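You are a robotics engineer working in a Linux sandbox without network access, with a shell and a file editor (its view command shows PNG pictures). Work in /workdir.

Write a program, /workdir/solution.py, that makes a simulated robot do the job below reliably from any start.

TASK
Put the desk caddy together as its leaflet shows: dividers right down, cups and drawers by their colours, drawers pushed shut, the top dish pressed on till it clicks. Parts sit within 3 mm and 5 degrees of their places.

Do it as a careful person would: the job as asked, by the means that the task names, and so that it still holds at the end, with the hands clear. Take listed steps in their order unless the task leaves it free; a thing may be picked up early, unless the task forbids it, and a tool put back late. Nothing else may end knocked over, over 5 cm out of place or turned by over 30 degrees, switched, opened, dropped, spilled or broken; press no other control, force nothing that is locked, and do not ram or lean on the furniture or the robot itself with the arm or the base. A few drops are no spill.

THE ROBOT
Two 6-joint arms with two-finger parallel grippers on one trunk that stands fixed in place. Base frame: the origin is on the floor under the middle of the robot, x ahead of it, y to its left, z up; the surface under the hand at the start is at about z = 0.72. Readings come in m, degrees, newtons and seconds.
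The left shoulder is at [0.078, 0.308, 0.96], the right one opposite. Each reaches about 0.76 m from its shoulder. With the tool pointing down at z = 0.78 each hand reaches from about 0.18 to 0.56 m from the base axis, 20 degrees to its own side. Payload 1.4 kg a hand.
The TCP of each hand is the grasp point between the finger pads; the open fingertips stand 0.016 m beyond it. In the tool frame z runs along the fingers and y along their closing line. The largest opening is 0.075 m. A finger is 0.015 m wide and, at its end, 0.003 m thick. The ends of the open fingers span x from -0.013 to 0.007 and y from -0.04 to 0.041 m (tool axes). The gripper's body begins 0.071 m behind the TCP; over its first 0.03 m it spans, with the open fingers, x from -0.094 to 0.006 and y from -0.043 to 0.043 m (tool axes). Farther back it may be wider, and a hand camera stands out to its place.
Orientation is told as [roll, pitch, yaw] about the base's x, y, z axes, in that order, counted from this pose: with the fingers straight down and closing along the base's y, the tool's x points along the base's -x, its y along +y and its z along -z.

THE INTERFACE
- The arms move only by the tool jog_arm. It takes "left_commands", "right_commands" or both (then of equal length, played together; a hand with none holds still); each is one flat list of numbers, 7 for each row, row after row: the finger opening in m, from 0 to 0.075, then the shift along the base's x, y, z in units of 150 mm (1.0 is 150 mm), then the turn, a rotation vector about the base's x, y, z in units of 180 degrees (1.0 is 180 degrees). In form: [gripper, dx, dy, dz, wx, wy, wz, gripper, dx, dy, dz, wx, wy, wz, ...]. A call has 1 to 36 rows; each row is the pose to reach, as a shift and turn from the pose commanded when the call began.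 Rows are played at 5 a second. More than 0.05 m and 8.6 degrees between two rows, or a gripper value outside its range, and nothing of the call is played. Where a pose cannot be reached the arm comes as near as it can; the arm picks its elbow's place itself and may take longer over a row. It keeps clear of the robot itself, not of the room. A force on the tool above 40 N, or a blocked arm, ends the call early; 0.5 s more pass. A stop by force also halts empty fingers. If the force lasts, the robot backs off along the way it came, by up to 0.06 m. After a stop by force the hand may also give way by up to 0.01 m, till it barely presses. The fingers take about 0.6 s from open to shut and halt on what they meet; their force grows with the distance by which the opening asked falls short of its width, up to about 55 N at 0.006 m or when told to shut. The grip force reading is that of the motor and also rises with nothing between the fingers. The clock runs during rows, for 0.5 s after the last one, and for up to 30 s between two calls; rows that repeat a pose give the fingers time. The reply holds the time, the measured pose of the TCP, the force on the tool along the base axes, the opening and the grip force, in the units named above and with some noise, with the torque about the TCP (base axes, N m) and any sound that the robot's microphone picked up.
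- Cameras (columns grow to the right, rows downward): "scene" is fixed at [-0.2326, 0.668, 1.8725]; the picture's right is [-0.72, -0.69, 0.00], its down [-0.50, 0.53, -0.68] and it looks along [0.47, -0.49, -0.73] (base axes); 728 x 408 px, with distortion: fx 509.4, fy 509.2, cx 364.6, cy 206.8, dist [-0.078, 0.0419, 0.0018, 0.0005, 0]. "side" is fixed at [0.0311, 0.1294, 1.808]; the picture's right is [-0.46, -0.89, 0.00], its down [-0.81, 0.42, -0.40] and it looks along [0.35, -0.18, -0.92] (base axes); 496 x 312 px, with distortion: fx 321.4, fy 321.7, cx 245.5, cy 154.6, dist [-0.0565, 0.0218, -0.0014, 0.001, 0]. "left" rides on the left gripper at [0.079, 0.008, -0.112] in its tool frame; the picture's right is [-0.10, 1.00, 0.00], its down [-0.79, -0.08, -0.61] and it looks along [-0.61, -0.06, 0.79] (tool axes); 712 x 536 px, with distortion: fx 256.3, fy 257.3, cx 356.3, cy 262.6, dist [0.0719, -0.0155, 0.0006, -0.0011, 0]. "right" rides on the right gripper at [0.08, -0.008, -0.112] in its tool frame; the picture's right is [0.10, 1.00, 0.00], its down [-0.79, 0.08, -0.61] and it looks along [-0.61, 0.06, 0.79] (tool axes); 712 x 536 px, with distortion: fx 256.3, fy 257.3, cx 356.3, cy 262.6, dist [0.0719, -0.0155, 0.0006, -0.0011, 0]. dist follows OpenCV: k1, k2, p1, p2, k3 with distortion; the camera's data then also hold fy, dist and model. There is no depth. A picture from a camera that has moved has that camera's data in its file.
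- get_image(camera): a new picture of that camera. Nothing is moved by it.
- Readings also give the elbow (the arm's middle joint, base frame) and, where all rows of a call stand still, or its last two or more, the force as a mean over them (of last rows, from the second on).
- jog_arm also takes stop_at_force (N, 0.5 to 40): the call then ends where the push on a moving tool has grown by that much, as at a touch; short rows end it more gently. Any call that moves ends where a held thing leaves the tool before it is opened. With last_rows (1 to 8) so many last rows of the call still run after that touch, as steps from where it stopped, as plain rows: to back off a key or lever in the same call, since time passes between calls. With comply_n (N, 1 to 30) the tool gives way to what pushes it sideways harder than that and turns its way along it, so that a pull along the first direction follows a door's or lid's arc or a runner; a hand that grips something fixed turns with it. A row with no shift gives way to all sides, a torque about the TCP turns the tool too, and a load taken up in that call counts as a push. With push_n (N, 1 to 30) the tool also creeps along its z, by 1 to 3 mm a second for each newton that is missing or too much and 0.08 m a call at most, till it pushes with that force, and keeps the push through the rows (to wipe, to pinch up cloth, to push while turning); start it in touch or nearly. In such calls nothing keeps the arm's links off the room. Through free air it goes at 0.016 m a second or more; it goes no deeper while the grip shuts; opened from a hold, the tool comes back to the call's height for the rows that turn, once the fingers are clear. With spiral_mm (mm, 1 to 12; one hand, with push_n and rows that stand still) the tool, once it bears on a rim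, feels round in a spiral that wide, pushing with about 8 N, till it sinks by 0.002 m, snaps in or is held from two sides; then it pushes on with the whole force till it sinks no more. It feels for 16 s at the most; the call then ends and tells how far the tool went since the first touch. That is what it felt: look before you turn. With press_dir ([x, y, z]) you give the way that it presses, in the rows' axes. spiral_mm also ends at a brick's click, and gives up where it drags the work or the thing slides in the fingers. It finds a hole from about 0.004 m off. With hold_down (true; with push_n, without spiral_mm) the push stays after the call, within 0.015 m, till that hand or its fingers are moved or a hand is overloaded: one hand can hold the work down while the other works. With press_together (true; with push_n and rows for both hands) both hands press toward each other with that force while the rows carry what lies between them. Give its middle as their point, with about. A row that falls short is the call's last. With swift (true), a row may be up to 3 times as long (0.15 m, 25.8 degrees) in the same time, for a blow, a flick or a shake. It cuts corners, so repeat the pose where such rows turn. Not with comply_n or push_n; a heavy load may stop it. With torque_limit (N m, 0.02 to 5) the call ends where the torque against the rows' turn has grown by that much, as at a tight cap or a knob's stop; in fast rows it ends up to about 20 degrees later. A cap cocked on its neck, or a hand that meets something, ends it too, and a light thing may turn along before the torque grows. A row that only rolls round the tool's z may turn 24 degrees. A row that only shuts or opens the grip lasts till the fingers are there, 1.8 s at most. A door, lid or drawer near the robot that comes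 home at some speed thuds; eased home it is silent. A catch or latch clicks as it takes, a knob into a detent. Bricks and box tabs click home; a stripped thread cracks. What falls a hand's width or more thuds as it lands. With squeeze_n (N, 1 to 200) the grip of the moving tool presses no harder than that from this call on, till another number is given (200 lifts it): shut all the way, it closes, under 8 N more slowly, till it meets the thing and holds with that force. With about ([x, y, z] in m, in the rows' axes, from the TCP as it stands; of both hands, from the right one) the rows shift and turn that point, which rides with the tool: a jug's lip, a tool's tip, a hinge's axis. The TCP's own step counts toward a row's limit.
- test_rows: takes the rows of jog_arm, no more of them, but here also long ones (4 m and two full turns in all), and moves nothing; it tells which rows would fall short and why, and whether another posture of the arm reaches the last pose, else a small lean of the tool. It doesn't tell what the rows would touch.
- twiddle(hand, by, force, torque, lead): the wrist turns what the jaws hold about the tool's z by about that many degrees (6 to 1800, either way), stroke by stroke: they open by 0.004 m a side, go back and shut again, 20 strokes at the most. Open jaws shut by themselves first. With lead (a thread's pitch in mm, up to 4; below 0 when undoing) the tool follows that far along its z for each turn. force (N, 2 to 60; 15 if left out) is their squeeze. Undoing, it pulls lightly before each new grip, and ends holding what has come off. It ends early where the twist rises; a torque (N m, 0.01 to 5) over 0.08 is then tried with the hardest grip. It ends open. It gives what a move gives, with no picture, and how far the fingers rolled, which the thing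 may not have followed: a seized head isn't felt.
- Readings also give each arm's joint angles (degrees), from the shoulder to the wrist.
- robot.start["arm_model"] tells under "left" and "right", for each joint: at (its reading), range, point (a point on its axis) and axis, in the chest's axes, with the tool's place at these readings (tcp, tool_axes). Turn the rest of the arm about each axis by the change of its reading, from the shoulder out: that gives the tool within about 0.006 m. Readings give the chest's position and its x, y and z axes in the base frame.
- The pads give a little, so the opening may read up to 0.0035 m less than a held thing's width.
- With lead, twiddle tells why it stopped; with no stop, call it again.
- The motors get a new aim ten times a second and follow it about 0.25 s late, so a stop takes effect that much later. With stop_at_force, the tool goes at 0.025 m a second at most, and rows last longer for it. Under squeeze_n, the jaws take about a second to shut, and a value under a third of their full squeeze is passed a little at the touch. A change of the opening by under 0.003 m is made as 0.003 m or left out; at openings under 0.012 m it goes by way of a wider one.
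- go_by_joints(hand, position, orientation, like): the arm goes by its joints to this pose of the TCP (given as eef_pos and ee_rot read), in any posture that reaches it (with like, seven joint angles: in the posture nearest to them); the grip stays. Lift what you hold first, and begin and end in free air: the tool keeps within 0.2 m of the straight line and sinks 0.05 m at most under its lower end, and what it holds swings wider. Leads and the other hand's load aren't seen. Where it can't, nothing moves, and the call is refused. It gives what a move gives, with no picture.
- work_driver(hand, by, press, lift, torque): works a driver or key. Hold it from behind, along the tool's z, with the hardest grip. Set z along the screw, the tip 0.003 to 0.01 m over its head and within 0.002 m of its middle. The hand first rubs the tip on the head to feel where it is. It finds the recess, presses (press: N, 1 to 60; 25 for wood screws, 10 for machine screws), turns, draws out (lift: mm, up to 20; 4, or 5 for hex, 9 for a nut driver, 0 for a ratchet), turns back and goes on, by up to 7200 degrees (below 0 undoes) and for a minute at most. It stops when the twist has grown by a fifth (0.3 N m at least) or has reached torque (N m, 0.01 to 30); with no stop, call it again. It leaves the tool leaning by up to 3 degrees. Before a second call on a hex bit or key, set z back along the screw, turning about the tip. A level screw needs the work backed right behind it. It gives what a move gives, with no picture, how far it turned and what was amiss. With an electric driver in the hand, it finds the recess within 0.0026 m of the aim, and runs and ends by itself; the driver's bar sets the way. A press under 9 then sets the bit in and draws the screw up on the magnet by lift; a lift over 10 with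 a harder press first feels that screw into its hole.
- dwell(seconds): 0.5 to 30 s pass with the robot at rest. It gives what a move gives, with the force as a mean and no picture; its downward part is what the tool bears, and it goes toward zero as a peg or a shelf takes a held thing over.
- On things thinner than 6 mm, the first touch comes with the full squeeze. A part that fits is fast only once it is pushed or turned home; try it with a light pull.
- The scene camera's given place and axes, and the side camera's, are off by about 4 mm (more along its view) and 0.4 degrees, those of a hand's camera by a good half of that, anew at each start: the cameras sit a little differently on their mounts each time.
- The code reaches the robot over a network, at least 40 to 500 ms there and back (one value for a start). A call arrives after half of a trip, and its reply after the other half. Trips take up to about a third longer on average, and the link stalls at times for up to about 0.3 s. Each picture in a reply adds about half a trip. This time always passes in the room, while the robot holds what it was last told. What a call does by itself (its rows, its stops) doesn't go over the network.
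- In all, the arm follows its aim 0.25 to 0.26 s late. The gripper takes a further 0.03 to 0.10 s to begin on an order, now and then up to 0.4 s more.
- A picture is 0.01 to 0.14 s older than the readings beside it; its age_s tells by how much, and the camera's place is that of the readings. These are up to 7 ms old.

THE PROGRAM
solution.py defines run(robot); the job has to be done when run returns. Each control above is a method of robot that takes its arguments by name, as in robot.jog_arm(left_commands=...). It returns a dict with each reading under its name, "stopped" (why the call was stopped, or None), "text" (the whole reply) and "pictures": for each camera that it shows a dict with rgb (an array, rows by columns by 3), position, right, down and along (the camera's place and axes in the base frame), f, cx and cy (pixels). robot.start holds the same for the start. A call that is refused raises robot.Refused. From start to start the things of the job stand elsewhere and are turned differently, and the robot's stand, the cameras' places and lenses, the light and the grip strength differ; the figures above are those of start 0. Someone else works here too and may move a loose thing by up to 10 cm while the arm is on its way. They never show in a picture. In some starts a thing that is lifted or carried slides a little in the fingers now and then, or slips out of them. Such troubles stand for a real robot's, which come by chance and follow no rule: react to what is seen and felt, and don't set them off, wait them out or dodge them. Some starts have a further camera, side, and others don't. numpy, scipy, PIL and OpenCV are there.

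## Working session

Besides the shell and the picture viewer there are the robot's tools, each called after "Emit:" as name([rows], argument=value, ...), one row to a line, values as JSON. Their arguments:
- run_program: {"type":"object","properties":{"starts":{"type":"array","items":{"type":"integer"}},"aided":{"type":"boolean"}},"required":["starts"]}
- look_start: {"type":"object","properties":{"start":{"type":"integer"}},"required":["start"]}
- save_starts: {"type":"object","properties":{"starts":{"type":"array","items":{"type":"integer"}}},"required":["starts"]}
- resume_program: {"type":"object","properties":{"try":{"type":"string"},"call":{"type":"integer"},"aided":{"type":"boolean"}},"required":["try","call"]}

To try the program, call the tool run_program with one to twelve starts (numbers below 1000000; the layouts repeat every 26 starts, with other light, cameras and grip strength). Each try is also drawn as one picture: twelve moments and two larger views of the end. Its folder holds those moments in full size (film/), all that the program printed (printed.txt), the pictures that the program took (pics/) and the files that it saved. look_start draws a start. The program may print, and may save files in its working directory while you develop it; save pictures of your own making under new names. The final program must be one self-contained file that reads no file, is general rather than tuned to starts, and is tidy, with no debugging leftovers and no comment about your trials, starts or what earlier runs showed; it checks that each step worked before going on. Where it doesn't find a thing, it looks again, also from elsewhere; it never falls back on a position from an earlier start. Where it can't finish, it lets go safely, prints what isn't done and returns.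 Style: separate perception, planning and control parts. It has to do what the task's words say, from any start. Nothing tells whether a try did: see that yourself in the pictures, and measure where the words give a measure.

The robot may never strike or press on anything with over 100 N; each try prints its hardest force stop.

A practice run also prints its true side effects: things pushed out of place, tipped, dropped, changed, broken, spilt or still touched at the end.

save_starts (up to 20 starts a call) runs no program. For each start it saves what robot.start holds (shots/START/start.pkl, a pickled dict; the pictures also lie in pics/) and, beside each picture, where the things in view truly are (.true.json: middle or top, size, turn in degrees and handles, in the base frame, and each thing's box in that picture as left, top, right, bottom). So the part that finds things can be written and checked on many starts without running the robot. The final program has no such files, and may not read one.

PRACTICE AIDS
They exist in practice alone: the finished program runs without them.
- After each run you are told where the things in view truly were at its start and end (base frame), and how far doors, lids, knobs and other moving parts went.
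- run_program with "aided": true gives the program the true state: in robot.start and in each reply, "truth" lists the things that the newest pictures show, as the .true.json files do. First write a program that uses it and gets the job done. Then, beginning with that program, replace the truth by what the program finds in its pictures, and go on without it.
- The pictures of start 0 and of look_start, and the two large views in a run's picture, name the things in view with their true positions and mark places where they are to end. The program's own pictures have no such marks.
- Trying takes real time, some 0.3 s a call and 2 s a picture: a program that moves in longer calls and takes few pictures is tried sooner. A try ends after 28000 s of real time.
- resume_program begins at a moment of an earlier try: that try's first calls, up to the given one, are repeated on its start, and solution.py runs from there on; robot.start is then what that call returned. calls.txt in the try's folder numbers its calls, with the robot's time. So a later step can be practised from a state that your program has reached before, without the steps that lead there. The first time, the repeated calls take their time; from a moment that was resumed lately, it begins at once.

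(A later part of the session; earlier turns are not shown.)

Emit:
run_program(starts=[65,74,75,76,77,78,79,80,81,82,83,84], aided=true)

```text
start 65: the program ran to its end; ended at 1061 s after 535 calls; force stops 0; side effects: none; picture: runs/032_start65/film.png
truly, at the start (base frame, m): caddy body middle [0.547, -0.019, 0.77], turned -88.0 degrees; low long divider middle [0.558, -0.296, 0.751], turned -76.0 degrees; tall long divider middle [0.607, -0.285, 0.759], turned -76.0 degrees; sloped cross divider middle [0.461, -0.284, 0.762], turned -76.0 degrees; sloped cross divider middle [0.477, -0.352, 0.762], turned -76.0 degrees; blue pen cup middle [0.351, -0.3, 0.773], turned -76.0 degrees; pink clip cup middle [0.372, -0.388, 0.761], turned -76.0 degrees; red caddy drawer middle [0.368, 0.265, 0.737], turned -89.0 degrees; yellow caddy drawer middle [0.37, 0.18, 0.737], turned -89.0 degrees; green caddy drawer middle [0.523, 0.269, 0.737], turned -89.0 degrees; caddy top dish middle [0.528, 0.183, 0.735], turned -89.0 degrees; caddy drawers tray middle [0.445, 0.224, 0.725], turned -89.0 degrees; packet of large gloves middle [0.611, 0.442, 0.723], its own corners [[0.498, 0.349, 0.721], [0.613, 0.355, 0.72], [0.613, 0.53, 0.72], [0.499, 0.534, 0.726]], 75% lying open; caddy dividers tray middle [0.481, -0.315, 0.729], turned -76.0 degrees
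truly, at the end (base frame, m): caddy body middle [0.534, -0.042, 0.77], turned -92.0 degrees; low long divider middle [0.514, -0.07, 0.751], turned -92.0 degrees; tall long divider middle [0.552, -0.071, 0.759], turned -92.0 degrees; sloped cross divider middle [0.534, -0.04, 0.762], turned -91.0 degrees; sloped cross divider middle [0.532, -0.1, 0.762], turned -92.0 degrees; blue pen cup middle [0.57, -0.072, 0.773], turned -92.0 degrees; pink clip cup middle [0.494, -0.07, 0.761], turned -91.0 degrees; red caddy drawer middle [0.529, 0.049, 0.737], turned -91.0 degrees; yellow caddy drawer middle [0.53, 0.049, 0.767], turned -91.0 degrees; green caddy drawer middle [0.53, 0.049, 0.797], turned -92.0 degrees; caddy top dish middle [0.537, 0.048, 0.825], turned -92.0 degrees; caddy drawers tray middle [0.445, 0.224, 0.725], turned -89.0 degrees; caddy dividers tray middle [0.476, -0.316, 0.729], turned -76.0 degrees; packet of large gloves middle [0.611, 0.442, 0.723], its own corners [[0.498, 0.349, 0.721], [0.613, 0.355, 0.72], [0.613, 0.53, 0.72], [0.499, 0.534, 0.726]], 75% lying open; loose stack of plastic gloves middle [0.584, -0.548, 0.723], its own corners [[0.527, -0.481, 0.722], [0.524, -0.614, 0.723], [0.664, -0.604, 0.723], [0.644, -0.473, 0.722]], 100% lying open
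truly, parts that move: upper organiser drawer slides from 0 (shut) to 145 (open) mm: 0 at the start, 0 to 0 on the way, 0 at the end; lower organiser drawer slides from 0 (shut) to 145 (open) mm: 0 at the start, 0 to 0 on the way, 0 at the end
Not done: nothing

start 74: the program ran to its end; ended at 1096 s after 587 calls; force stops 0; side effects: none; picture: runs/032_start74/film.png
truly, at the start (base frame, m): caddy body middle [0.521, -0.014, 0.77], turned -108.0 degrees; low long divider middle [0.546, -0.285, 0.751], turned -81.0 degrees; tall long divider middle [0.595, -0.277, 0.759], turned -81.0 degrees; sloped cross divider middle [0.449, -0.265, 0.762], turned -81.0 degrees; sloped cross divider middle [0.46, -0.334, 0.762], turned -81.0 degrees; blue pen cup middle [0.339, -0.272, 0.773], turned -81.0 degrees; pink clip cup middle [0.353, -0.361, 0.761], turned -81.0 degrees; red caddy drawer middle [0.364, 0.284, 0.737], turned -92.0 degrees; yellow caddy drawer middle [0.361, 0.198, 0.737], turned -92.0 degrees; green caddy drawer middle [0.519, 0.28, 0.737], turned -92.0 degrees; caddy top dish middle [0.519, 0.194, 0.735], turned -92.0 degrees; caddy drawers tray middle [0.438, 0.239, 0.725], turned -92.0 degrees; caddy dividers tray middle [0.467, -0.297, 0.729], turned -81.0 degrees; packet of large gloves middle [0.611, 0.442, 0.723], its own corners [[0.498, 0.349, 0.721], [0.613, 0.355, 0.72], [0.613, 0.53, 0.72], [0.499, 0.534, 0.726]], 75% lying open; loose stack of plastic gloves middle [0.584, -0.548, 0.723], its own corners [[0.527, -0.481, 0.722], [0.524, -0.614, 0.723], [0.664, -0.604, 0.723], [0.644, -0.473, 0.722]], 100% lying open
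truly, at the end (base frame, m): caddy body middle [0.515, -0.031, 0.77], turned -92.0 degrees; low long divider middle [0.495, -0.059, 0.751], turned -92.0 degrees; tall long divider middle [0.533, -0.06, 0.759], turned -92.0 degrees; sloped cross divider middle [0.515, -0.03, 0.762], turned -91.0 degrees; sloped cross divider middle [0.513, -0.089, 0.762], turned -92.0 degrees; blue pen cup middle [0.553, -0.06, 0.773], turned -91.0 degrees; pink clip cup middle [0.476, -0.059, 0.761], turned -91.0 degrees; red caddy drawer middle [0.511, 0.059, 0.737], turned -91.0 degrees; yellow caddy drawer middle [0.511, 0.06, 0.767], turned -92.0 degrees; green caddy drawer middle [0.511, 0.06, 0.797], turned -92.0 degrees; caddy top dish middle [0.518, 0.059, 0.825], turned -92.0 degrees; caddy drawers tray middle [0.438, 0.239, 0.725], turned -92.0 degrees; caddy dividers tray middle [0.466, -0.297, 0.729], turned -81.0 degrees; packet of large gloves middle [0.611, 0.442, 0.723], its own corners [[0.498, 0.349, 0.721], [0.613, 0.355, 0.72], [0.613, 0.53, 0.72], [0.499, 0.534, 0.726]], 75% lying open; loose stack of plastic gloves middle [0.584, -0.548, 0.723], its own corners [[0.527, -0.481, 0.722], [0.524, -0.614, 0.723], [0.664, -0.604, 0.723], [0.644, -0.473, 0.722]], 100% lying open
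truly, parts that move: upper organiser drawer slides from 0 (shut) to 145 (open) mm: 0 at the start, 0 to 0 on the way, 0 at the end; lower organiser drawer slides from 0 (shut) to 145 (open) mm: 0 at the start, 0 to 0 on the way, 0 at the end
Setback: the blue cup or the body was not seen.
Not done: nothing

start 75: the program ran to its end; ended at 937 s after 548 calls; force stops 0; side effects: none; picture: runs/032_start75/film.png
truly, at the start (base frame, m): caddy body middle [0.557, -0.021, 0.77], turned -114.0 degrees; low long divider middle [0.593, -0.292, 0.751], turned -86.0 degrees; tall long divider middle [0.642, -0.288, 0.759], turned -86.0 degrees; sloped cross divider middle [0.498, -0.264, 0.762], turned -86.0 degrees; sloped cross divider middle [0.503, -0.333, 0.762], turned -86.0 degrees; blue pen cup middle [0.388, -0.262, 0.773], turned -86.0 degrees; pink clip cup middle [0.394, -0.351, 0.761], turned -86.0 degrees; red caddy drawer middle [0.394, 0.284, 0.737], turned -91.0 degrees; yellow caddy drawer middle [0.392, 0.198, 0.737], turned -91.0 degrees; green caddy drawer middle [0.549, 0.282, 0.737], turned -91.0 degrees; caddy top dish middle [0.55, 0.196, 0.735], turned -91.0 degrees; caddy drawers tray middle [0.469, 0.24, 0.725], turned -91.0 degrees; caddy dividers tray middle [0.513, -0.298, 0.729], turned -86.0 degrees; loose stack of plastic gloves middle [0.584, -0.548, 0.723], its own corners [[0.527, -0.481, 0.722], [0.524, -0.614, 0.723], [0.664, -0.604, 0.723], [0.644, -0.473, 0.722]], 100% lying open
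truly, at the end (base frame, m): caddy body middle [0.525, -0.049, 0.77], turned -92.0 degrees; low long divider middle [0.505, -0.077, 0.751], turned -92.0 degrees; tall long divider middle [0.543, -0.078, 0.759], turned -92.0 degrees; sloped cross divider middle [0.525, -0.049, 0.762], turned -92.0 degrees; sloped cross divider middle [0.523, -0.107, 0.762], turned -92.0 degrees; blue pen cup middle [0.563, -0.078, 0.773], turned -92.0 degrees; pink clip cup middle [0.485, -0.076, 0.761], turned -91.0 degrees; red caddy drawer middle [0.521, 0.042, 0.737], turned -92.0 degrees; yellow caddy drawer middle [0.521, 0.042, 0.767], turned -92.0 degrees; green caddy drawer middle [0.521, 0.042, 0.797], turned -92.0 degrees; caddy top dish middle [0.528, 0.041, 0.825], turned -93.0 degrees; caddy drawers tray middle [0.469, 0.24, 0.725], turned -91.0 degrees; caddy dividers tray middle [0.499, -0.299, 0.729], turned -86.0 degrees; packet of large gloves middle [0.611, 0.442, 0.723], its own corners [[0.498, 0.349, 0.721], [0.613, 0.355, 0.72], [0.613, 0.53, 0.72], [0.499, 0.534, 0.726]], 75% lying open; loose stack of plastic gloves middle [0.584, -0.548, 0.723], its own corners [[0.527, -0.481, 0.722], [0.524, -0.614, 0.723], [0.664, -0.604, 0.723], [0.644, -0.473, 0.722]], 100% lying open
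truly, parts that move: upper organiser drawer slides from 0 (shut) to 145 (open) mm: 0 at the start, 0 to 0 on the way, 0 at the end; lower organiser drawer slides from 0 (shut) to 145 (open) mm: 0 at the start, 0 to 0 on the way, 0 at the end
Setback: the body is not where it was.
Not done: nothing

start 76: the program ran to its end; ended at 1027 s after 541 calls; force stops 0; side effects: none; picture: runs/032_start76/film.png
truly, at the start (base frame, m): caddy body middle [0.567, -0.041, 0.77], turned -82.0 degrees; low long divider middle [0.565, -0.302, 0.751], turned -91.0 degrees; tall long divider middle [0.615, -0.303, 0.759], turned -91.0 degrees; sloped cross divider middle [0.474, -0.264, 0.762], turned -91.0 degrees; sloped cross divider middle [0.472, -0.334, 0.762], turned -91.0 degrees; blue pen cup middle [0.364, -0.252, 0.773], turned -91.0 degrees; pink clip cup middle [0.362, -0.342, 0.761], turned -91.0 degrees; red caddy drawer middle [0.375, 0.276, 0.737], turned -89.0 degrees; yellow caddy drawer middle [0.376, 0.19, 0.737], turned -89.0 degrees; green caddy drawer middle [0.53, 0.278, 0.737], turned -89.0 degrees; caddy top dish middle [0.534, 0.192, 0.735], turned -89.0 degrees; caddy drawers tray middle [0.452, 0.234, 0.725], turned -89.0 degrees; caddy dividers tray middle [0.485, -0.3, 0.729], turned -91.0 degrees; loose stack of plastic gloves middle [0.584, -0.548, 0.723], its own corners [[0.527, -0.481, 0.722], [0.524, -0.614, 0.723], [0.664, -0.604, 0.723], [0.644, -0.473, 0.722]], 100% lying open
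truly, at the end (base frame, m): caddy body middle [0.523, -0.049, 0.77], turned -92.0 degrees; low long divider middle [0.502, -0.077, 0.751], turned -92.0 degrees; tall long divider middle [0.54, -0.079, 0.759], turned -92.0 degrees; sloped cross divider middle [0.522, -0.049, 0.762], turned -92.0 degrees; sloped cross divider middle [0.52, -0.108, 0.762], turned -92.0 degrees; blue pen cup middle [0.559, -0.08, 0.773], turned -92.0 degrees; pink clip cup middle [0.483, -0.077, 0.761], turned -92.0 degrees; red caddy drawer middle [0.519, 0.041, 0.737], turned -93.0 degrees; yellow caddy drawer middle [0.52, 0.041, 0.767], turned -92.0 degrees; green caddy drawer middle [0.519, 0.041, 0.797], turned -92.0 degrees; caddy top dish middle [0.527, 0.041, 0.825], turned -92.0 degrees; caddy drawers tray middle [0.452, 0.234, 0.725], turned -89.0 degrees; caddy dividers tray middle [0.478, -0.296, 0.729], turned -91.0 degrees; packet of large gloves middle [0.611, 0.442, 0.723], its own corners [[0.498, 0.349, 0.721], [0.613, 0.355, 0.72], [0.613, 0.53, 0.72], [0.499, 0.534, 0.726]], 75% lying open; loose stack of plastic gloves middle [0.584, -0.548, 0.723], its own corners [[0.527, -0.481, 0.722], [0.524, -0.614, 0.723], [0.664, -0.604, 0.723], [0.644, -0.473, 0.722]], 100% lying open
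truly, parts that move: upper organiser drawer slides from 0 (shut) to 145 (open) mm: 0 at the start, 0 to 0 on the way, 0 at the end; lower organiser drawer slides from 0 (shut) to 145 (open) mm: 0 at the start, 0 to 0 on the way, 0 at the end
Not done: nothing

start 77: the program ran to its end; ended at 693 s after 365 calls; force stops 0; side effects: none; picture: runs/032_start77/film.png
truly, at the start (base frame, m): caddy body middle [0.493, -0.036, 0.77], turned -104.0 degrees; low long divider middle [0.571, -0.332, 0.751], turned -96.0 degrees; tall long divider middle [0.621, -0.337, 0.759], turned -96.0 degrees; sloped cross divider middle [0.484, -0.287, 0.762], turned -96.0 degrees; sloped cross divider middle [0.476, -0.356, 0.762], turned -96.0 degrees; blue pen cup middle [0.376, -0.264, 0.773], turned -96.0 degrees; pink clip cup middle [0.366, -0.354, 0.761], turned -96.0 degrees; red caddy drawer middle [0.375, 0.269, 0.737], turned -93.0 degrees; yellow caddy drawer middle [0.371, 0.183, 0.737], turned -93.0 degrees; green caddy drawer middle [0.53, 0.261, 0.737], turned -93.0 degrees; caddy top dish middle [0.528, 0.175, 0.735], turned -93.0 degrees; caddy drawers tray middle [0.449, 0.222, 0.725], turned -93.0 degrees; caddy dividers tray middle [0.492, -0.323, 0.729], turned -96.0 degrees; packet of large gloves middle [0.611, 0.442, 0.723], its own corners [[0.498, 0.349, 0.721], [0.613, 0.355, 0.72], [0.613, 0.53, 0.72], [0.499, 0.534, 0.726]], 75% lying open; loose stack of plastic gloves middle [0.584, -0.548, 0.723], its own corners [[0.527, -0.481, 0.722], [0.524, -0.614, 0.723], [0.664, -0.604, 0.723], [0.644, -0.473, 0.722]], 100% lying open
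truly, at the end (base frame, m): caddy body middle [0.494, -0.035, 0.77], turned -88.0 degrees; low long divider middle [0.476, -0.064, 0.751], turned -88.0 degrees; tall long divider middle [0.514, -0.062, 0.759], turned -88.0 degrees; sloped cross divider middle [0.494, -0.034, 0.762], turned -87.0 degrees; sloped cross divider middle [0.496, -0.092, 0.762], turned -87.0 degrees; blue pen cup middle [0.533, -0.061, 0.773], turned -87.0 degrees; pink clip cup middle [0.411, -0.285, 0.75], turned -106.0 degrees; red caddy drawer middle [0.375, 0.269, 0.737], turned -93.0 degrees; yellow caddy drawer middle [0.371, 0.183, 0.737], turned -93.0 degrees; green caddy drawer middle [0.53, 0.261, 0.737], turned -93.0 degrees; caddy top dish middle [0.528, 0.175, 0.735], turned -93.0 degrees; caddy dividers tray middle [0.492, -0.322, 0.729], turned -96.0 degrees; caddy drawers tray middle [0.449, 0.222, 0.725], turned -93.0 degrees; packet of large gloves middle [0.611, 0.442, 0.723], its own corners [[0.498, 0.349, 0.721], [0.613, 0.355, 0.72], [0.613, 0.53, 0.72], [0.499, 0.534, 0.726]], 75% lying open; loose stack of plastic gloves middle [0.584, -0.548, 0.723], its own corners [[0.527, -0.481, 0.722], [0.524, -0.614, 0.723], [0.664, -0.604, 0.723], [0.644, -0.473, 0.722]], 100% lying open
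truly, parts that move: upper organiser drawer slides from 0 (shut) to 145 (open) mm: 0 at the start, 0 to 0 on the way, 0 at the end; lower organiser drawer slides from 0 (shut) to 145 (open) mm: 0 at the start, 0 to 0 on the way, 0 at the end
Setback: the right arm stopped: stopped in row 5 (right hand): the held thing left the tool; the commanded pose is now the measured one.
Setback: the pink cup was not found.
Setback: the pink cup was not found.
Setback: the pink cup was not found.
Setback: the pink cup was not found.
Setback: the pink cup was not found.
Not done: pink cup, red drawer, yellow drawer, green drawer, top dish

start 78: the program ran to its end; ended at 975 s after 542 calls; force stops 0; side effects: none; picture: runs/032_start78/film.png
truly, at the start (base frame, m): caddy body middle [0.562, -0.061, 0.77], turned -96.0 degrees; low long divider middle [0.542, -0.314, 0.751], turned -91.0 degrees; tall long divider middle [0.592, -0.315, 0.759], turned -91.0 degrees; sloped cross divider middle [0.451, -0.278, 0.762], turned -91.0 degrees; sloped cross divider middle [0.45, -0.348, 0.762], turned -91.0 degrees; blue pen cup middle [0.341, -0.266, 0.773], turned -91.0 degrees; pink clip cup middle [0.339, -0.356, 0.761], turned -91.0 degrees; red caddy drawer middle [0.364, 0.278, 0.737], turned -93.0 degrees; yellow caddy drawer middle [0.36, 0.192, 0.737], turned -93.0 degrees; green caddy drawer middle [0.519, 0.27, 0.737], turned -93.0 degrees; caddy top dish middle [0.518, 0.184, 0.735], turned -93.0 degrees; caddy drawers tray middle [0.438, 0.231, 0.725], turned -93.0 degrees; caddy dividers tray middle [0.462, -0.313, 0.729], turned -91.0 degrees; packet of large gloves middle [0.611, 0.442, 0.723], its own corners [[0.498, 0.349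, 0.721], [0.613, 0.355, 0.72], [0.613, 0.53, 0.72], [0.499, 0.534, 0.726]], 75% lying open; loose stack of plastic gloves middle [0.584, -0.548, 0.723], its own corners [[0.527, -0.481, 0.722], [0.524, -0.614, 0.723], [0.664, -0.604, 0.723], [0.644, -0.473, 0.722]], 100% lying open
truly, at the end (base frame, m): caddy body middle [0.529, -0.065, 0.77], turned -91.0 degrees; low long divider middle [0.509, -0.093, 0.751], turned -91.0 degrees; tall long divider middle [0.547, -0.094, 0.759], turned -91.0 degrees; sloped cross divider middle [0.528, -0.064, 0.762], turned -90.0 degrees; sloped cross divider middle [0.527, -0.123, 0.762], turned -91.0 degrees; blue pen cup middle [0.566, -0.095, 0.773], turned -91.0 degrees; pink clip cup middle [0.488, -0.093, 0.761], turned -91.0 degrees; red caddy drawer middle [0.523, 0.025, 0.737], turned -91.0 degrees; yellow caddy drawer middle [0.523, 0.025, 0.767], turned -91.0 degrees; green caddy drawer middle [0.523, 0.025, 0.797], turned -91.0 degrees; caddy top dish middle [0.531, 0.025, 0.825], turned -91.0 degrees; caddy dividers tray middle [0.462, -0.311, 0.729], turned -91.0 degrees; caddy drawers tray middle [0.438, 0.231, 0.725], turned -93.0 degrees; packet of large gloves middle [0.611, 0.442, 0.723], its own corners [[0.498, 0.349, 0.721], [0.613, 0.355, 0.72], [0.613, 0.53, 0.72], [0.499, 0.534, 0.726]], 75% lying open; loose stack of plastic gloves middle [0.584, -0.548, 0.723], its own corners [[0.527, -0.481, 0.722], [0.524, -0.614, 0.723], [0.664, -0.604, 0.723], [0.644, -0.473, 0.722]], 100% lying open
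truly, parts that move: upper organiser drawer slides from 0 (shut) to 145 (open) mm: 0 at the start, 0 to 0 on the way, 0 at the end; lower organiser drawer slides from 0 (shut) to 145 (open) mm: 0 at the start, 0 to 0 on the way, 0 at the end
Not done: nothing

start 79: the program ran to its end; ended at 773 s after 513 calls; force stops 0; side effects: none; picture: runs/032_start79/film.png
truly, at the start (base frame, m): caddy body middle [0.514, -0.027, 0.77], turned -94.0 degrees; low long divider middle [0.573, -0.285, 0.751], turned -77.0 degrees; tall long divider middle [0.622, -0.274, 0.759], turned -77.0 degrees; sloped cross divider middle [0.475, -0.272, 0.762], turned -77.0 degrees; sloped cross divider middle [0.491, -0.34, 0.762], turned -77.0 degrees; blue pen cup middle [0.366, -0.286, 0.773], turned -77.0 degrees; pink clip cup middle [0.386, -0.374, 0.761], turned -77.0 degrees; red caddy drawer middle [0.384, 0.287, 0.737], turned -90.0 degrees; yellow caddy drawer middle [0.384, 0.201, 0.737], turned -90.0 degrees; green caddy drawer middle [0.539, 0.287, 0.737], turned -90.0 degrees; caddy top dish middle [0.542, 0.201, 0.735], turned -90.0 degrees; caddy drawers tray middle [0.46, 0.244, 0.725], turned -90.0 degrees; packet of large gloves middle [0.611, 0.442, 0.723], its own corners [[0.498, 0.349, 0.721], [0.613, 0.355, 0.72], [0.613, 0.53, 0.72], [0.499, 0.534, 0.726]], 75% lying open; caddy dividers tray middle [0.495, -0.303, 0.729], turned -77.0 degrees
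truly, at the end (base frame, m): caddy body middle [0.524, -0.032, 0.77], turned -98.0 degrees; low long divider middle [0.501, -0.058, 0.751], turned -98.0 degrees; tall long divider middle [0.539, -0.063, 0.759], turned -98.0 degrees; sloped cross divider middle [0.524, -0.031, 0.762], turned -98.0 degrees; sloped cross divider middle [0.516, -0.089, 0.762], turned -98.0 degrees; blue pen cup middle [0.557, -0.066, 0.773], turned -98.0 degrees; pink clip cup middle [0.482, -0.055, 0.761], turned -98.0 degrees; red caddy drawer middle [0.529, 0.058, 0.737], turned -98.0 degrees; yellow caddy drawer middle [0.53, 0.058, 0.767], turned -98.0 degrees; green caddy drawer middle [0.53, 0.058, 0.797], turned -98.0 degrees; caddy top dish middle [0.537, 0.057, 0.825], turned -97.0 degrees; caddy drawers tray middle [0.46, 0.244, 0.725], turned -90.0 degrees; caddy dividers tray middle [0.485, -0.302, 0.729], turned -77.0 degrees; packet of large gloves middle [0.611, 0.442, 0.723], its own corners [[0.498, 0.349, 0.721], [0.613, 0.355, 0.72], [0.613, 0.53, 0.72], [0.499, 0.534, 0.726]], 75% lying open; loose stack of plastic gloves middle [0.584, -0.548, 0.723], its own corners [[0.527, -0.481, 0.722], [0.524, -0.614, 0.723], [0.664, -0.604, 0.723], [0.644, -0.473, 0.722]], 100% lying open
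truly, parts that move: upper organiser drawer slides from 0 (shut) to 145 (open) mm: 0 at the start, 0 to 0 on the way, 0 at the end; lower organiser drawer slides from 0 (shut) to 145 (open) mm: 0 at the start, 0 to 0 on the way, 0 at the end
Not done: nothing

start 80: the program ran to its end; ended at 1003 s after 551 calls; force stops 0; side effects: none; picture: runs/032_start80/film.png
truly, at the start (base frame, m): caddy body middle [0.502, -0.039, 0.77], turned -95.0 degrees; low long divider middle [0.557, -0.303, 0.751], turned -79.0 degrees; tall long divider middle [0.606, -0.294, 0.759], turned -79.0 degrees; sloped cross divider middle [0.46, -0.286, 0.762], turned -79.0 degrees; sloped cross divider middle [0.473, -0.355, 0.762], turned -79.0 degrees; blue pen cup middle [0.35, -0.297, 0.773], turned -79.0 degrees; pink clip cup middle [0.367, -0.385, 0.761], turned -79.0 degrees; red caddy drawer middle [0.414, 0.263, 0.737], turned -85.0 degrees; yellow caddy drawer middle [0.421, 0.177, 0.737], turned -85.0 degrees; green caddy drawer middle [0.568, 0.276, 0.737], turned -85.0 degrees; caddy top dish middle [0.578, 0.19, 0.735], turned -85.0 degrees; caddy drawers tray middle [0.493, 0.226, 0.725], turned -85.0 degrees; caddy dividers tray middle [0.478, -0.318, 0.729], turned -79.0 degrees; loose stack of plastic gloves middle [0.584, -0.548, 0.723], its own corners [[0.527, -0.481, 0.722], [0.524, -0.614, 0.723], [0.664, -0.604, 0.723], [0.644, -0.473, 0.722]], 100% lying open
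truly, at the end (base frame, m): caddy body middle [0.517, -0.05, 0.77], turned -93.0 degrees; low long divider middle [0.497, -0.077, 0.751], turned -93.0 degrees; tall long divider middle [0.535, -0.079, 0.759], turned -93.0 degrees; sloped cross divider middle [0.517, -0.049, 0.762], turned -93.0 degrees; sloped cross divider middle [0.514, -0.108, 0.762], turned -92.0 degrees; blue pen cup middle [0.553, -0.081, 0.773], turned -93.0 degrees; pink clip cup middle [0.477, -0.077, 0.761], turned -93.0 degrees; red caddy drawer middle [0.514, 0.04, 0.737], turned -92.0 degrees; yellow caddy drawer middle [0.514, 0.04, 0.767], turned -92.0 degrees; green caddy drawer middle [0.515, 0.041, 0.797], turned -93.0 degrees; caddy top dish middle [0.522, 0.04, 0.825], turned -93.0 degrees; caddy dividers tray middle [0.467, -0.313, 0.729], turned -79.0 degrees; caddy drawers tray middle [0.493, 0.226, 0.725], turned -85.0 degrees; packet of large gloves middle [0.611, 0.442, 0.723], its own corners [[0.498, 0.349, 0.721], [0.613, 0.355, 0.72], [0.613, 0.53, 0.72], [0.499, 0.534, 0.726]], 75% lying open; loose stack of plastic gloves middle [0.584, -0.548, 0.723], its own corners [[0.527, -0.481, 0.722], [0.524, -0.614, 0.723], [0.664, -0.604, 0.723], [0.644, -0.473, 0.722]], 100% lying open
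truly, parts that move: upper organiser drawer slides from 0 (shut) to 145 (open) mm: 0 at the start, 0 to 0 on the way, 0 at the end; lower organiser drawer slides from 0 (shut) to 145 (open) mm: 0 at the start, 0 to 0 on the way, 0 at the end
Not done: nothing

start 81: the program ran to its end; ended at 1072 s after 548 calls; force stops 0; side effects: none; picture: runs/032_start81/film.png
truly, at the start (base frame, m): caddy body middle [0.526, -0.026, 0.77], turned -86.0 degrees; low long divider middle [0.564, -0.295, 0.751], turned -96.0 degrees; tall long divider middle [0.614, -0.3, 0.759], turned -96.0 degrees; sloped cross divider middle [0.476, -0.25, 0.762], turned -96.0 degrees; sloped cross divider middle [0.469, -0.32, 0.762], turned -96.0 degrees; blue pen cup middle [0.368, -0.229, 0.773], turned -96.0 degrees; pink clip cup middle [0.358, -0.319, 0.761], turned -96.0 degrees; red caddy drawer middle [0.374, 0.269, 0.737], turned -92.0 degrees; yellow caddy drawer middle [0.371, 0.183, 0.737], turned -92.0 degrees; green caddy drawer middle [0.529, 0.262, 0.737], turned -92.0 degrees; caddy top dish middle [0.528, 0.176, 0.735], turned -92.0 degrees; caddy drawers tray middle [0.448, 0.223, 0.725], turned -92.0 degrees; caddy dividers tray middle [0.484, -0.286, 0.729], turned -96.0 degrees
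truly, at the end (base frame, m): caddy body middle [0.526, -0.035, 0.77], turned -91.0 degrees; low long divider middle [0.506, -0.064, 0.751], turned -91.0 degrees; tall long divider middle [0.544, -0.064, 0.759], turned -91.0 degrees; sloped cross divider middle [0.526, -0.034, 0.762], turned -90.0 degrees; sloped cross divider middle [0.525, -0.093, 0.762], turned -91.0 degrees; blue pen cup middle [0.563, -0.065, 0.773], turned -91.0 degrees; pink clip cup middle [0.487, -0.063, 0.761], turned -90.0 degrees; red caddy drawer middle [0.52, 0.055, 0.737], turned -91.0 degrees; yellow caddy drawer middle [0.52, 0.055, 0.767], turned -91.0 degrees; green caddy drawer middle [0.52, 0.055, 0.797], turned -91.0 degrees; caddy top dish middle [0.528, 0.055, 0.825], turned -92.0 degrees; caddy drawers tray middle [0.448, 0.223, 0.725], turned -92.0 degrees; caddy dividers tray middle [0.482, -0.286, 0.729], turned -96.0 degrees; packet of large gloves middle [0.611, 0.442, 0.723], its own corners [[0.498, 0.349, 0.721], [0.613, 0.355, 0.72], [0.613, 0.53, 0.72], [0.499, 0.534, 0.726]], 75% lying open; loose stack of plastic gloves middle [0.584, -0.548, 0.723], its own corners [[0.527, -0.481, 0.722], [0.524, -0.614, 0.723], [0.664, -0.604, 0.723], [0.644, -0.473, 0.722]], 100% lying open
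truly, parts that move: upper organiser drawer slides from 0 (shut) to 145 (open) mm: 0 at the start, 0 to 0 on the way, 0 at the end; lower organiser drawer slides from 0 (shut) to 145 (open) mm: 0 at the start, 0 to 0 on the way, 0 at the end
Not done: nothing

start 82: the program ran to its end; ended at 977 s after 560 calls; force stops 0; side effects: none; picture: runs/032_start82/film.png
truly, at the start (base frame, m): caddy body middle [0.558, -0.029, 0.77], turned -82.0 degrees; low long divider middle [0.565, -0.286, 0.751], turned -83.0 degrees; tall long divider middle [0.615, -0.28, 0.759], turned -83.0 degrees; sloped cross divider middle [0.47, -0.262, 0.762], turned -83.0 degrees; sloped cross divider middle [0.478, -0.332, 0.762], turned -83.0 degrees; blue pen cup middle [0.36, -0.265, 0.773], turned -83.0 degrees; pink clip cup middle [0.37, -0.355, 0.761], turned -83.0 degrees; red caddy drawer middle [0.418, 0.281, 0.737], turned -94.0 degrees; yellow caddy drawer middle [0.412, 0.195, 0.737], turned -94.0 degrees; green caddy drawer middle [0.573, 0.269, 0.737], turned -94.0 degrees; caddy top dish middle [0.569, 0.183, 0.735], turned -94.0 degrees; caddy drawers tray middle [0.491, 0.232, 0.725], turned -94.0 degrees; caddy dividers tray middle [0.486, -0.295, 0.729], turned -83.0 degrees; loose stack of plastic gloves middle [0.584, -0.548, 0.723], its own corners [[0.527, -0.481, 0.722], [0.524, -0.614, 0.723], [0.664, -0.604, 0.723], [0.644, -0.473, 0.722]], 100% lying open
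truly, at the end (base frame, m): caddy body middle [0.533, -0.04, 0.77], turned -91.0 degrees; low long divider middle [0.514, -0.068, 0.751], turned -90.0 degrees; tall long divider middle [0.552, -0.068, 0.759], turned -91.0 degrees; sloped cross divider middle [0.533, -0.039, 0.762], turned -90.0 degrees; sloped cross divider middle [0.533, -0.098, 0.762], turned -91.0 degrees; blue pen cup middle [0.571, -0.068, 0.773], turned -90.0 degrees; pink clip cup middle [0.494, -0.068, 0.761], turned -90.0 degrees; red caddy drawer middle [0.527, 0.051, 0.737], turned -91.0 degrees; yellow caddy drawer middle [0.527, 0.05, 0.767], turned -90.0 degrees; green caddy drawer middle [0.527, 0.051, 0.797], turned -91.0 degrees; caddy top dish middle [0.534, 0.05, 0.825], turned -91.0 degrees; caddy dividers tray middle [0.484, -0.296, 0.729], turned -83.0 degrees; caddy drawers tray middle [0.491, 0.232, 0.725], turned -94.0 degrees; packet of large gloves middle [0.611, 0.442, 0.723], its own corners [[0.498, 0.349, 0.721], [0.613, 0.355, 0.72], [0.613, 0.53, 0.72], [0.499, 0.534, 0.726]], 75% lying open; loose stack of plastic gloves middle [0.584, -0.548, 0.723], its own corners [[0.527, -0.481, 0.722], [0.524, -0.614, 0.723], [0.664, -0.604, 0.723], [0.644, -0.473, 0.722]], 100% lying open
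truly, parts that move: upper organiser drawer slides from 0 (shut) to 145 (open) mm: 0 at the start, 0 to 0 on the way, 0 at the end; lower organiser drawer slides from 0 (shut) to 145 (open) mm: 0 at the start, 0 to 0 on the way, 0 at the end
Not done: nothing

start 83: the program ran to its end; ended at 1160 s after 665 calls; force stops 0; side effects: none; picture: runs/032_start83/film.png
truly, at the start (base frame, m): caddy body middle [0.513, -0.043, 0.77], turned -96.0 degrees; low long divider middle [0.584, -0.296, 0.751], turned -87.0 degrees; tall long divider middle [0.634, -0.293, 0.759], turned -87.0 degrees; sloped cross divider middle [0.49, -0.267, 0.762], turned -87.0 degrees; sloped cross divider middle [0.494, -0.336, 0.762], turned -87.0 degrees; blue pen cup middle [0.38, -0.263, 0.773], turned -87.0 degrees; pink clip cup middle [0.385, -0.353, 0.761], turned -87.0 degrees; red caddy drawer middle [0.394, 0.261, 0.737], turned -92.0 degrees; yellow caddy drawer middle [0.392, 0.175, 0.737], turned -92.0 degrees; green caddy drawer middle [0.549, 0.256, 0.737], turned -92.0 degrees; caddy top dish middle [0.55, 0.17, 0.735], turned -92.0 degrees; caddy dividers tray middle [0.504, -0.301, 0.729], turned -87.0 degrees; caddy drawers tray middle [0.469, 0.215, 0.725], turned -92.0 degrees; packet of large gloves middle [0.611, 0.442, 0.723], its own corners [[0.498, 0.349, 0.721], [0.613, 0.355, 0.72], [0.613, 0.53, 0.72], [0.499, 0.534, 0.726]], 75% lying open; loose stack of plastic gloves middle [0.584, -0.548, 0.723], its own corners [[0.527, -0.481, 0.722], [0.524, -0.614, 0.723], [0.664, -0.604, 0.723], [0.644, -0.473, 0.722]], 100% lying open
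truly, at the end (base frame, m): caddy body middle [0.544, -0.053, 0.77], turned -92.0 degrees; low long divider middle [0.523, -0.081, 0.751], turned -92.0 degrees; tall long divider middle [0.562, -0.082, 0.759], turned -92.0 degrees; sloped cross divider middle [0.543, -0.052, 0.762], turned -91.0 degrees; sloped cross divider middle [0.541, -0.112, 0.762], turned -92.0 degrees; blue pen cup middle [0.58, -0.084, 0.773], turned -92.0 degrees; pink clip cup middle [0.505, -0.081, 0.761], turned -92.0 degrees; red caddy drawer middle [0.54, 0.037, 0.737], turned -92.0 degrees; yellow caddy drawer middle [0.54, 0.037, 0.767], turned -92.0 degrees; green caddy drawer middle [0.539, 0.037, 0.797], turned -92.0 degrees; caddy top dish middle [0.547, 0.037, 0.825], turned -92.0 degrees; caddy dividers tray middle [0.493, -0.296, 0.729], turned -86.0 degrees; caddy drawers tray middle [0.469, 0.215, 0.725], turned -92.0 degrees; packet of large gloves middle [0.611, 0.442, 0.723], its own corners [[0.498, 0.349, 0.721], [0.613, 0.355, 0.72], [0.613, 0.53, 0.72], [0.499, 0.534, 0.726]], 75% lying open; loose stack of plastic gloves middle [0.584, -0.548, 0.723], its own corners [[0.527, -0.481, 0.722], [0.524, -0.614, 0.723], [0.664, -0.604, 0.723], [0.644, -0.473, 0.722]], 100% lying open
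truly, parts that move: upper organiser drawer slides from 0 (shut) to 145 (open) mm: 0 at the start, 0 to 0 on the way, 0 at the end; lower organiser drawer slides from 0 (shut) to 145 (open) mm: 0 at the start, 0 to 0 on the way, 0 at the end
Setback: the pink cup is not right home.
Not done: nothing

start 84: the program ran to its end; ended at 1020 s after 557 calls; force stops 0; side effects: none; picture: runs/032_start84/film.png
truly, at the start (base frame, m): caddy body middle [0.463, -0.095, 0.77], turned -124.0 degrees; low long divider middle [0.564, -0.363, 0.751], turned -87.0 degrees; tall long divider middle [0.614, -0.361, 0.759], turned -87.0 degrees; sloped cross divider middle [0.47, -0.333, 0.762], turned -87.0 degrees; sloped cross divider middle [0.474, -0.403, 0.762], turned -87.0 degrees; blue pen cup middle [0.36, -0.329, 0.773], turned -87.0 degrees; pink clip cup middle [0.365, -0.418, 0.761], turned -87.0 degrees; red caddy drawer middle [0.406, 0.218, 0.737], turned -85.0 degrees; yellow caddy drawer middle [0.413, 0.132, 0.737], turned -85.0 degrees; green caddy drawer middle [0.561, 0.231, 0.737], turned -85.0 degrees; caddy top dish middle [0.571, 0.146, 0.735], turned -85.0 degrees; caddy dividers tray middle [0.484, -0.367, 0.729], turned -87.0 degrees; caddy drawers tray middle [0.486, 0.182, 0.725], turned -85.0 degrees; packet of large gloves middle [0.611, 0.392, 0.723], its own corners [[0.498, 0.299, 0.721], [0.613, 0.305, 0.72], [0.613, 0.48, 0.72], [0.499, 0.484, 0.726]], 75% lying open
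truly, at the end (base frame, m): caddy body middle [0.513, -0.108, 0.77], turned -96.0 degrees; low long divider middle [0.491, -0.134, 0.751], turned -96.0 degrees; tall long divider middle [0.528, -0.138, 0.759], turned -96.0 degrees; sloped cross divider middle [0.513, -0.107, 0.762], turned -96.0 degrees; sloped cross divider middle [0.506, -0.166, 0.762], turned -95.0 degrees; blue pen cup middle [0.546, -0.14, 0.773], turned -96.0 degrees; pink clip cup middle [0.471, -0.133, 0.761], turned -96.0 degrees; red caddy drawer middle [0.515, -0.017, 0.737], turned -95.0 degrees; yellow caddy drawer middle [0.515, -0.017, 0.767], turned -95.0 degrees; green caddy drawer middle [0.515, -0.017, 0.797], turned -96.0 degrees; caddy top dish middle [0.522, -0.018, 0.825], turned -95.0 degrees; caddy dividers tray middle [0.476, -0.363, 0.729], turned -86.0 degrees; caddy drawers tray middle [0.486, 0.182, 0.725], turned -85.0 degrees; packet of large gloves middle [0.611, 0.392, 0.723], its own corners [[0.498, 0.299, 0.721], [0.613, 0.305, 0.72], [0.613, 0.48, 0.72], [0.499, 0.484, 0.726]], 75% lying open
truly, parts that move: upper organiser drawer slides from 0 (shut) to 145 (open) mm: 0 at the start, 0 to 0 on the way, 0 at the end; lower organiser drawer slides from 0 (shut) to 145 (open) mm: 0 at the start, 0 to 0 on the way, 0 at the end
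Not done: nothing
```

View /workdir/runs/032_start77/film.png

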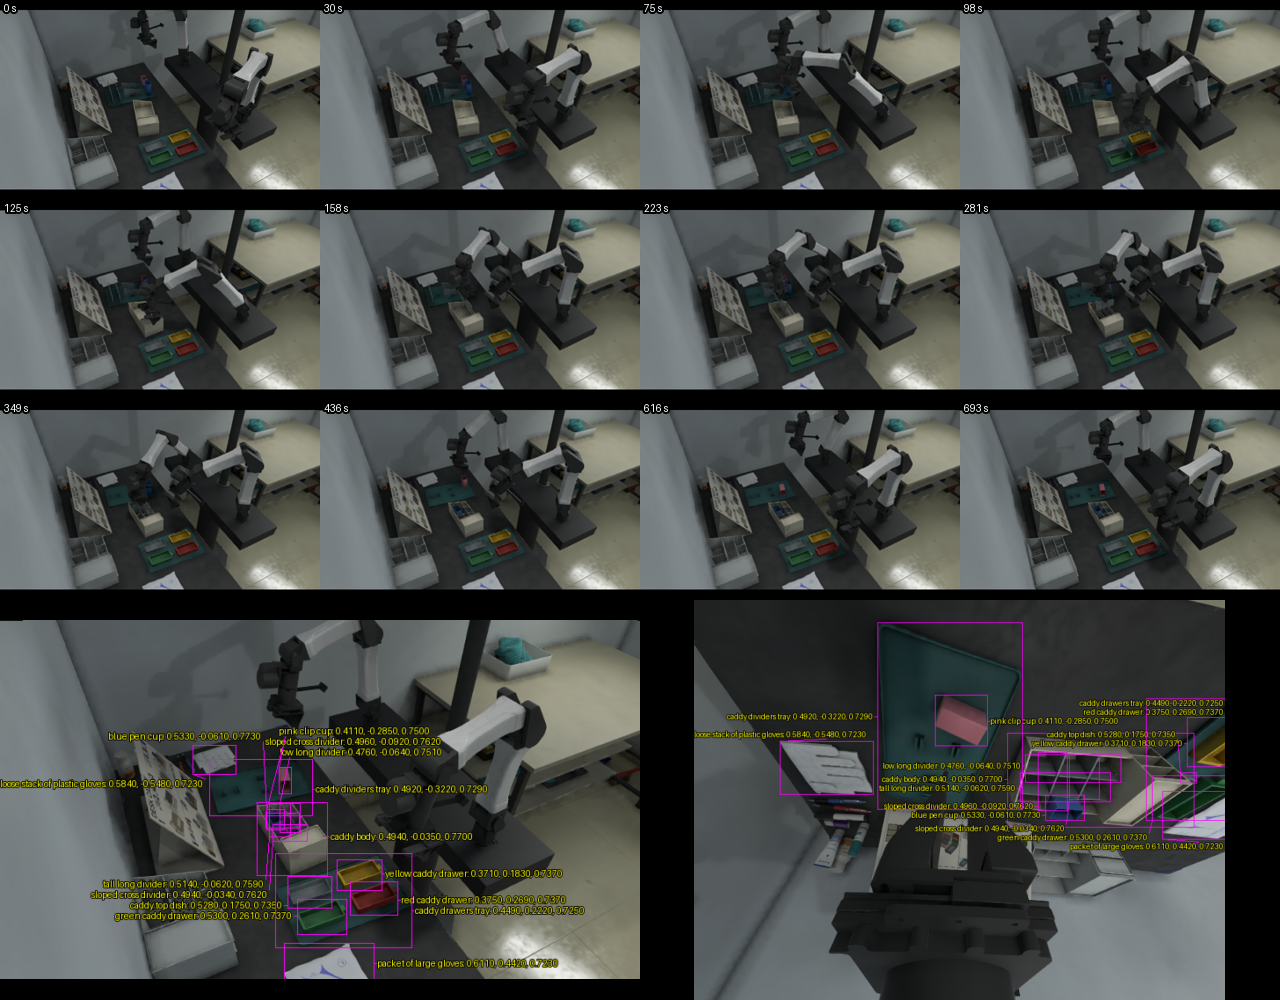

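```bash
cd /workdir/dev; cat lg.sh; grep -n "SETBACK\|grasp pink\|gripped\|REPLY" ../runs/032_start77/dev.txt | cut -c1-260 | tail -16; ls ../runs/032_start77 ../runs/032_start77/film; ls ../runs/032_start77/pics | tail -30 | tr '\n' ' '
```

```text
#!/bin/bash
# lg.sh RUN FROM TO [pattern]: compact log between calls
f=$(ls -d /workdir/runs/$1* | head -1)/dev.txt
sed -E 's/^([ 0-9.]+)(\[[0-9]+ [0-9]+s\])/\2 (\1)/' $f | awk -v a=${2:-0} -v b=${3:-99999} '{ if (match($0,/^\[[0-9]+/)) n=substr($0,2,RLENGTH-1)+0; if (n>=a && n<=b) print }' | sed -E 's/ [0-9]+s\]/]/; s/ +/ /g; s/\[ /[/g; s/ \]/]/g; s/-0\. /0 /g; s/\. / /g; s/\.\]/]/g; s/ tilt 0$//' | grep -E "${4:-.}" | cut -c1-${W:-220}
34:[72 151s] gripped 2.2 [-0.1  1.  -0.5 -0.  -0.   0. ]
52:[110 216s] gripped 2.2 [ 0.1  2.5  1.1  0.  -0.   0. ]
71:[144 275s] gripped 2.2 [ 0.8 -0.9  0.2  0.   0.   0. ]
90:[176 328s] gripped 2.2 [-1.1 -0.5  0.1 -0.   0.   0. ]
109:[208 381s] gripped 53.6 [ 1.6 -0.3  1.7  0.   0.  -0. ]
125:[239 429s] grasp pink cup lean 0 tilt 14.0 ease 44.3
130:[249 446s] gripped 53.6 [ 1.7 -0.4  1.3  0.   0.   0. ]
131:[251 451s]    REPLY stopped in row 5 (right hand): the held thing left the tool; the commanded pose is now the measured one [] [-0.1, -0.7, -1.0] 33.8 [ 344.  -370.1  910.1]
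132:[251 451s] SETBACK the right arm stopped: stopped in row 5 (right hand): the held thing left the tool; the commanded pose is now the measured one
144:[275 499s] SETBACK the pink cup was not found
156:[297 545s] SETBACK the pink cup was not found
168:[319 591s] SETBACK the pink cup was not found
180:[342 640s] SETBACK the pink cup was not found
192:[364 686s] SETBACK the pink cup was not found
../runs/032_start77:
calls.txt
dev.txt
film
film.png
looks.pkl
moves.pkl
pics
printed.txt
solution.py

../runs/032_start77/film:
00_0s.png
01_30s.png
02_75s.png
03_98s.png
04_125s.png
05_158s.png
06_223s.png
07_281s.png
08_349s.png
09_436s.png
10_616s.png
11_693s.png
384_right.json 384_right.png 385_right.json 385_right.png 387_right.json 387_right.png 388_right.json 388_right.png 396_right.json 396_right.png 398_right.json 398_right.png 399_right.json 399_right.png 401_right.json 401_right.png 402_right.json 402_right.png 404_right.json 404_right.png 405_right.json 405_right.png 407_right.json 407_right.png 408_right.json 408_right.png 411_right.json 411_right.png 412_right.json 412_right.png 
```

```bash
cd /workdir/runs; grep -H "held thing left" */dev.txt | grep REPLY | sed -E 's/stopped in row//; s/the held thing left the tool; the commanded pose is now the measured one//; s/ +/ /g' | cut -c1-200; echo; for s in 74 83; do echo == $s; n=$(grep -m1 SETBACK 032_start$s/dev.txt | sed -E 's/.*\[([0-9]+) .*/\1/'); W=200 ../dev/lg.sh 032_start$s $((n-22)) $((n+22)); done; grep -h "heard" 032_start77/calls.txt | head -3; head -3 032_start77/calls.txt | cut -c1-200
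```

```text
020_start3/dev.txt:[350 712s] REPLY 8 (left hand): ['stopped in row 8 (left hand): the held thing left the tool; the commanded pose is now the measured one'] [-1.1, 1.0, -1.2] 37.2
023_start36/dev.txt:[334 729s] REPLY 7 (left hand): ['heard: thud'] [-1.7, 0.1, -2.0] 37.5 [343.6 307.4 953.8]
025_start41/dev.txt:[292 483s] REPLY 4 (left hand): [] [0.8, 0.2, -0.5] 37.6 [375.3 288.5 787.9]
025_start45/dev.txt:[354 592s] REPLY 5 (left hand): [] [0.6, -1.2, -0.7] 36.5 [339.2 181. 787.1]
026_start53/dev.txt:[375 649s] REPLY 6 (left hand): [] [-1.0, 0.4, 0.2] 16.5 [350.4 267.4 787.2]
027_start69/dev.txt:[314 594s] REPLY 5 (left hand): [] [2.4, -1.1, -0.2] 16.8 [403.2 271.8 808.2]
027_start73/dev.txt:[357 657s] REPLY 5 (left hand): [] [-0.2, 0.2, 0.1] 17.4 [337.8 183.5 806.5]
032_start77/dev.txt:[251 451s] REPLY 5 (right hand): [] [-0.1, -0.7, -1.0] 33.8 [ 344. -370.1 910.1]

== 74
[220] look body=0.71/705 blue cu=0.60/157 | [-2.1 -3.5 83.6 -0.8 -0.1 -0] true [-2.1 -3.2 83] yaw 0 tilt 2
[223] aimed [0.4 0.8 1.2]
[224] way [0 0 70] [1.2 -2.5 1.1 -0.3 -0.3 -0]
[225] way [0 0 58] [1.9 -1.1 11.3 0.1 -0.2 -0.1]
[228] look body=0.71/714 blue cu=0.58/158 | [3.5 -3.4 73.7 -0.8 -0.5 -0.3] true [2.9 -3.1 74] yaw 0 tilt 2
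[233] aimed [0.6 1.6 2.5]
[234] way [0 0 64.3] [1.5 -1.6 -0.1 -0.3 -0.1 0]
[235] way [0 0 52.2] [0.7 -2.5 -0.6 -0.4 -0.3 0.1]
[236] way [0 0 39.6] [1.3 -1.1 -0.5 -0.3 -0.2 0.1]
[237] way [0 0 27.1] [1 -1.6 -0.4 -0.3 -0.3 0]
[238] way [0 0 14.7] [0.4 -1.1 0.1 -0.3 0.1 0.1]
[239] way [0 0 2.7] [0.1 -1.5 -0.1 -0.3 0 0.2]
[240] way [0 0 -2.5] [-0.9 0 2.7 0 0.2 0.2]
[242] look body=0.63/706 blue cu=0.32/81 | [-0.6 1.3 0.5 0 0.4 -0] true [-0.2 0.8 0] yaw 0 tilt 1
[242] SETBACK the blue cup or the body was not seen
[249] look body=0.63/377
[252] look body=0.72/686 blue cu=0.62/144 | [1.5 -1 107 -0.4 -0.3 0.2] true [0.8 -1.2 107] yaw 0 tilt 2
[255] look body=0.71/697 blue cu=0.59/158 | [1.6 -2 78.6 -0.8 -0.8 -0.4] true [0.8 -1.2 78] yaw 0 tilt 2
[260] aimed [0.4 0.6 4.2]
[261] way [0 0 70] [1.5 -1.2 -2.7 -0.2 -0.2 -0.1]
[262] way [0 0 55.3] [0.8 -1.8 -1.5 -0.4 -0.2 -0]
[263] way [0 0 41.8] [1.1 -2 -2.3 -0.3 -0.2 -0]
[264] way [0 0 27.5] [1.3 -1.8 -0.7 -0.4 -0.2 -0]
== 83
[236] look divider=0.60/298 pink cu=0.61/153
[237] gripped 53.4 [2.6 0.8 0.8 0 0 0]
[241] look body=0.70/878 pink cu=0.53/150 moved [0.2 2.3 3.2 0.7 -0.9 -0.1] | [0.1 -0.5 107.7 0.2 -1.4 0] true [-0.5 -0.3 107] yaw 0 tilt 2
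[244] look body=0.68/856 pink cu=0.48/171 | [-0.1 -0.3 64.1 -0.3 -0.6 -0.1] true [-0.5 -0.3 64] yaw 0 tilt 1
[244] aimed [0.1 0.4 1.5]
[245] way [0 0 51] [0.8 -1 -0.8 -0.2 0 0]
[246] way [0 0 38.2] [0.1 -0.6 0.7 -0.1 0 0]
[247] way [0 0 26.2] [0.4 -1.3 -0.9 -0.3 -0.2 -0]
[248] way [0 0 13.2] [-0.3 -0.4 0.1 -0.1 0.1 -0]
[249] way [0 0 1.2] [0.7 -1.3 -0.4 -0.3 0 -0.1]
[250] way [0 0 -2.5] [1 -0.6 3.3 -0.2 -0.1 -0.1]
[252] look body=0.65/923 pink cu=0.42/112 | [1.6 -0.2 0.2 -0.7 0.1 0.1] true [1.5 0.7 0] yaw 0 tilt 1
[253] aimed [0.4 0.8 1.1]
[253] bottom [0.3 0.7 1.5 -0.1 -0.2 -0.2]
[258] look body=0.67/859 pink cu=0.47/136 moved [2.3 1 0 -0.2 -0.2 0.1] | [2.3 1 0 -0.2 -0.2 0.1] true [2.5 1.7 0] yaw 0
[258] SEATED? pink cup 2.4 0.3 true [2.5 1.7 0] yaw 0
[258] SETBACK the pink cup is not right home
[265] look body=0.68/503
[268] look body=0.69/848 pink cu=0.44/136 moved [2.2 1.4 -0.3 -0.1 -0.1 0.3] | [2.2 1.4 -0.3 -0.1 -0.1 0.3] true [2.5 1.7 0] yaw 0
[268] SEATED? pink cup 2.6 0.3 true [2.5 1.7 0] yaw 0
[268] grasp pink cup lean 0 tilt 14.0 ease 47.2
[271] look body=0.71/553 pink cu=0.53/72 moved [0.2 -0.5 0.9 0.1 -0.1 -0.2] body [1 0.3 -0] | [2.4 0.9 0.5 0 -0.1 0.1] true [2.5 1.7 0] yaw 0
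[273] look body=0.70/545 pink cu=0.51/78 | [2.2 1 0.5 0.1 -0.1 0.1] true [2.5 1.7 0] yaw 0
[275] look body=0.69/579 pink cu=0.51/95 | [2.1 1.4 0.2 0.3 0.1 0.2] true [2.5 1.7 0] yaw 0
[277] look body=0.65/588 pink cu=0.50/115 | [2.2 1.7 -0.1 0.3 0 0.2] true [2.5 1.7 0] yaw 0
[278] gripped 53.4 [0.2 -0.5 -0.1 0 0 -0]
1 1.7 s go_by_joints
2 2.8 s go_by_joints
3 6.7 s jog_arm
```

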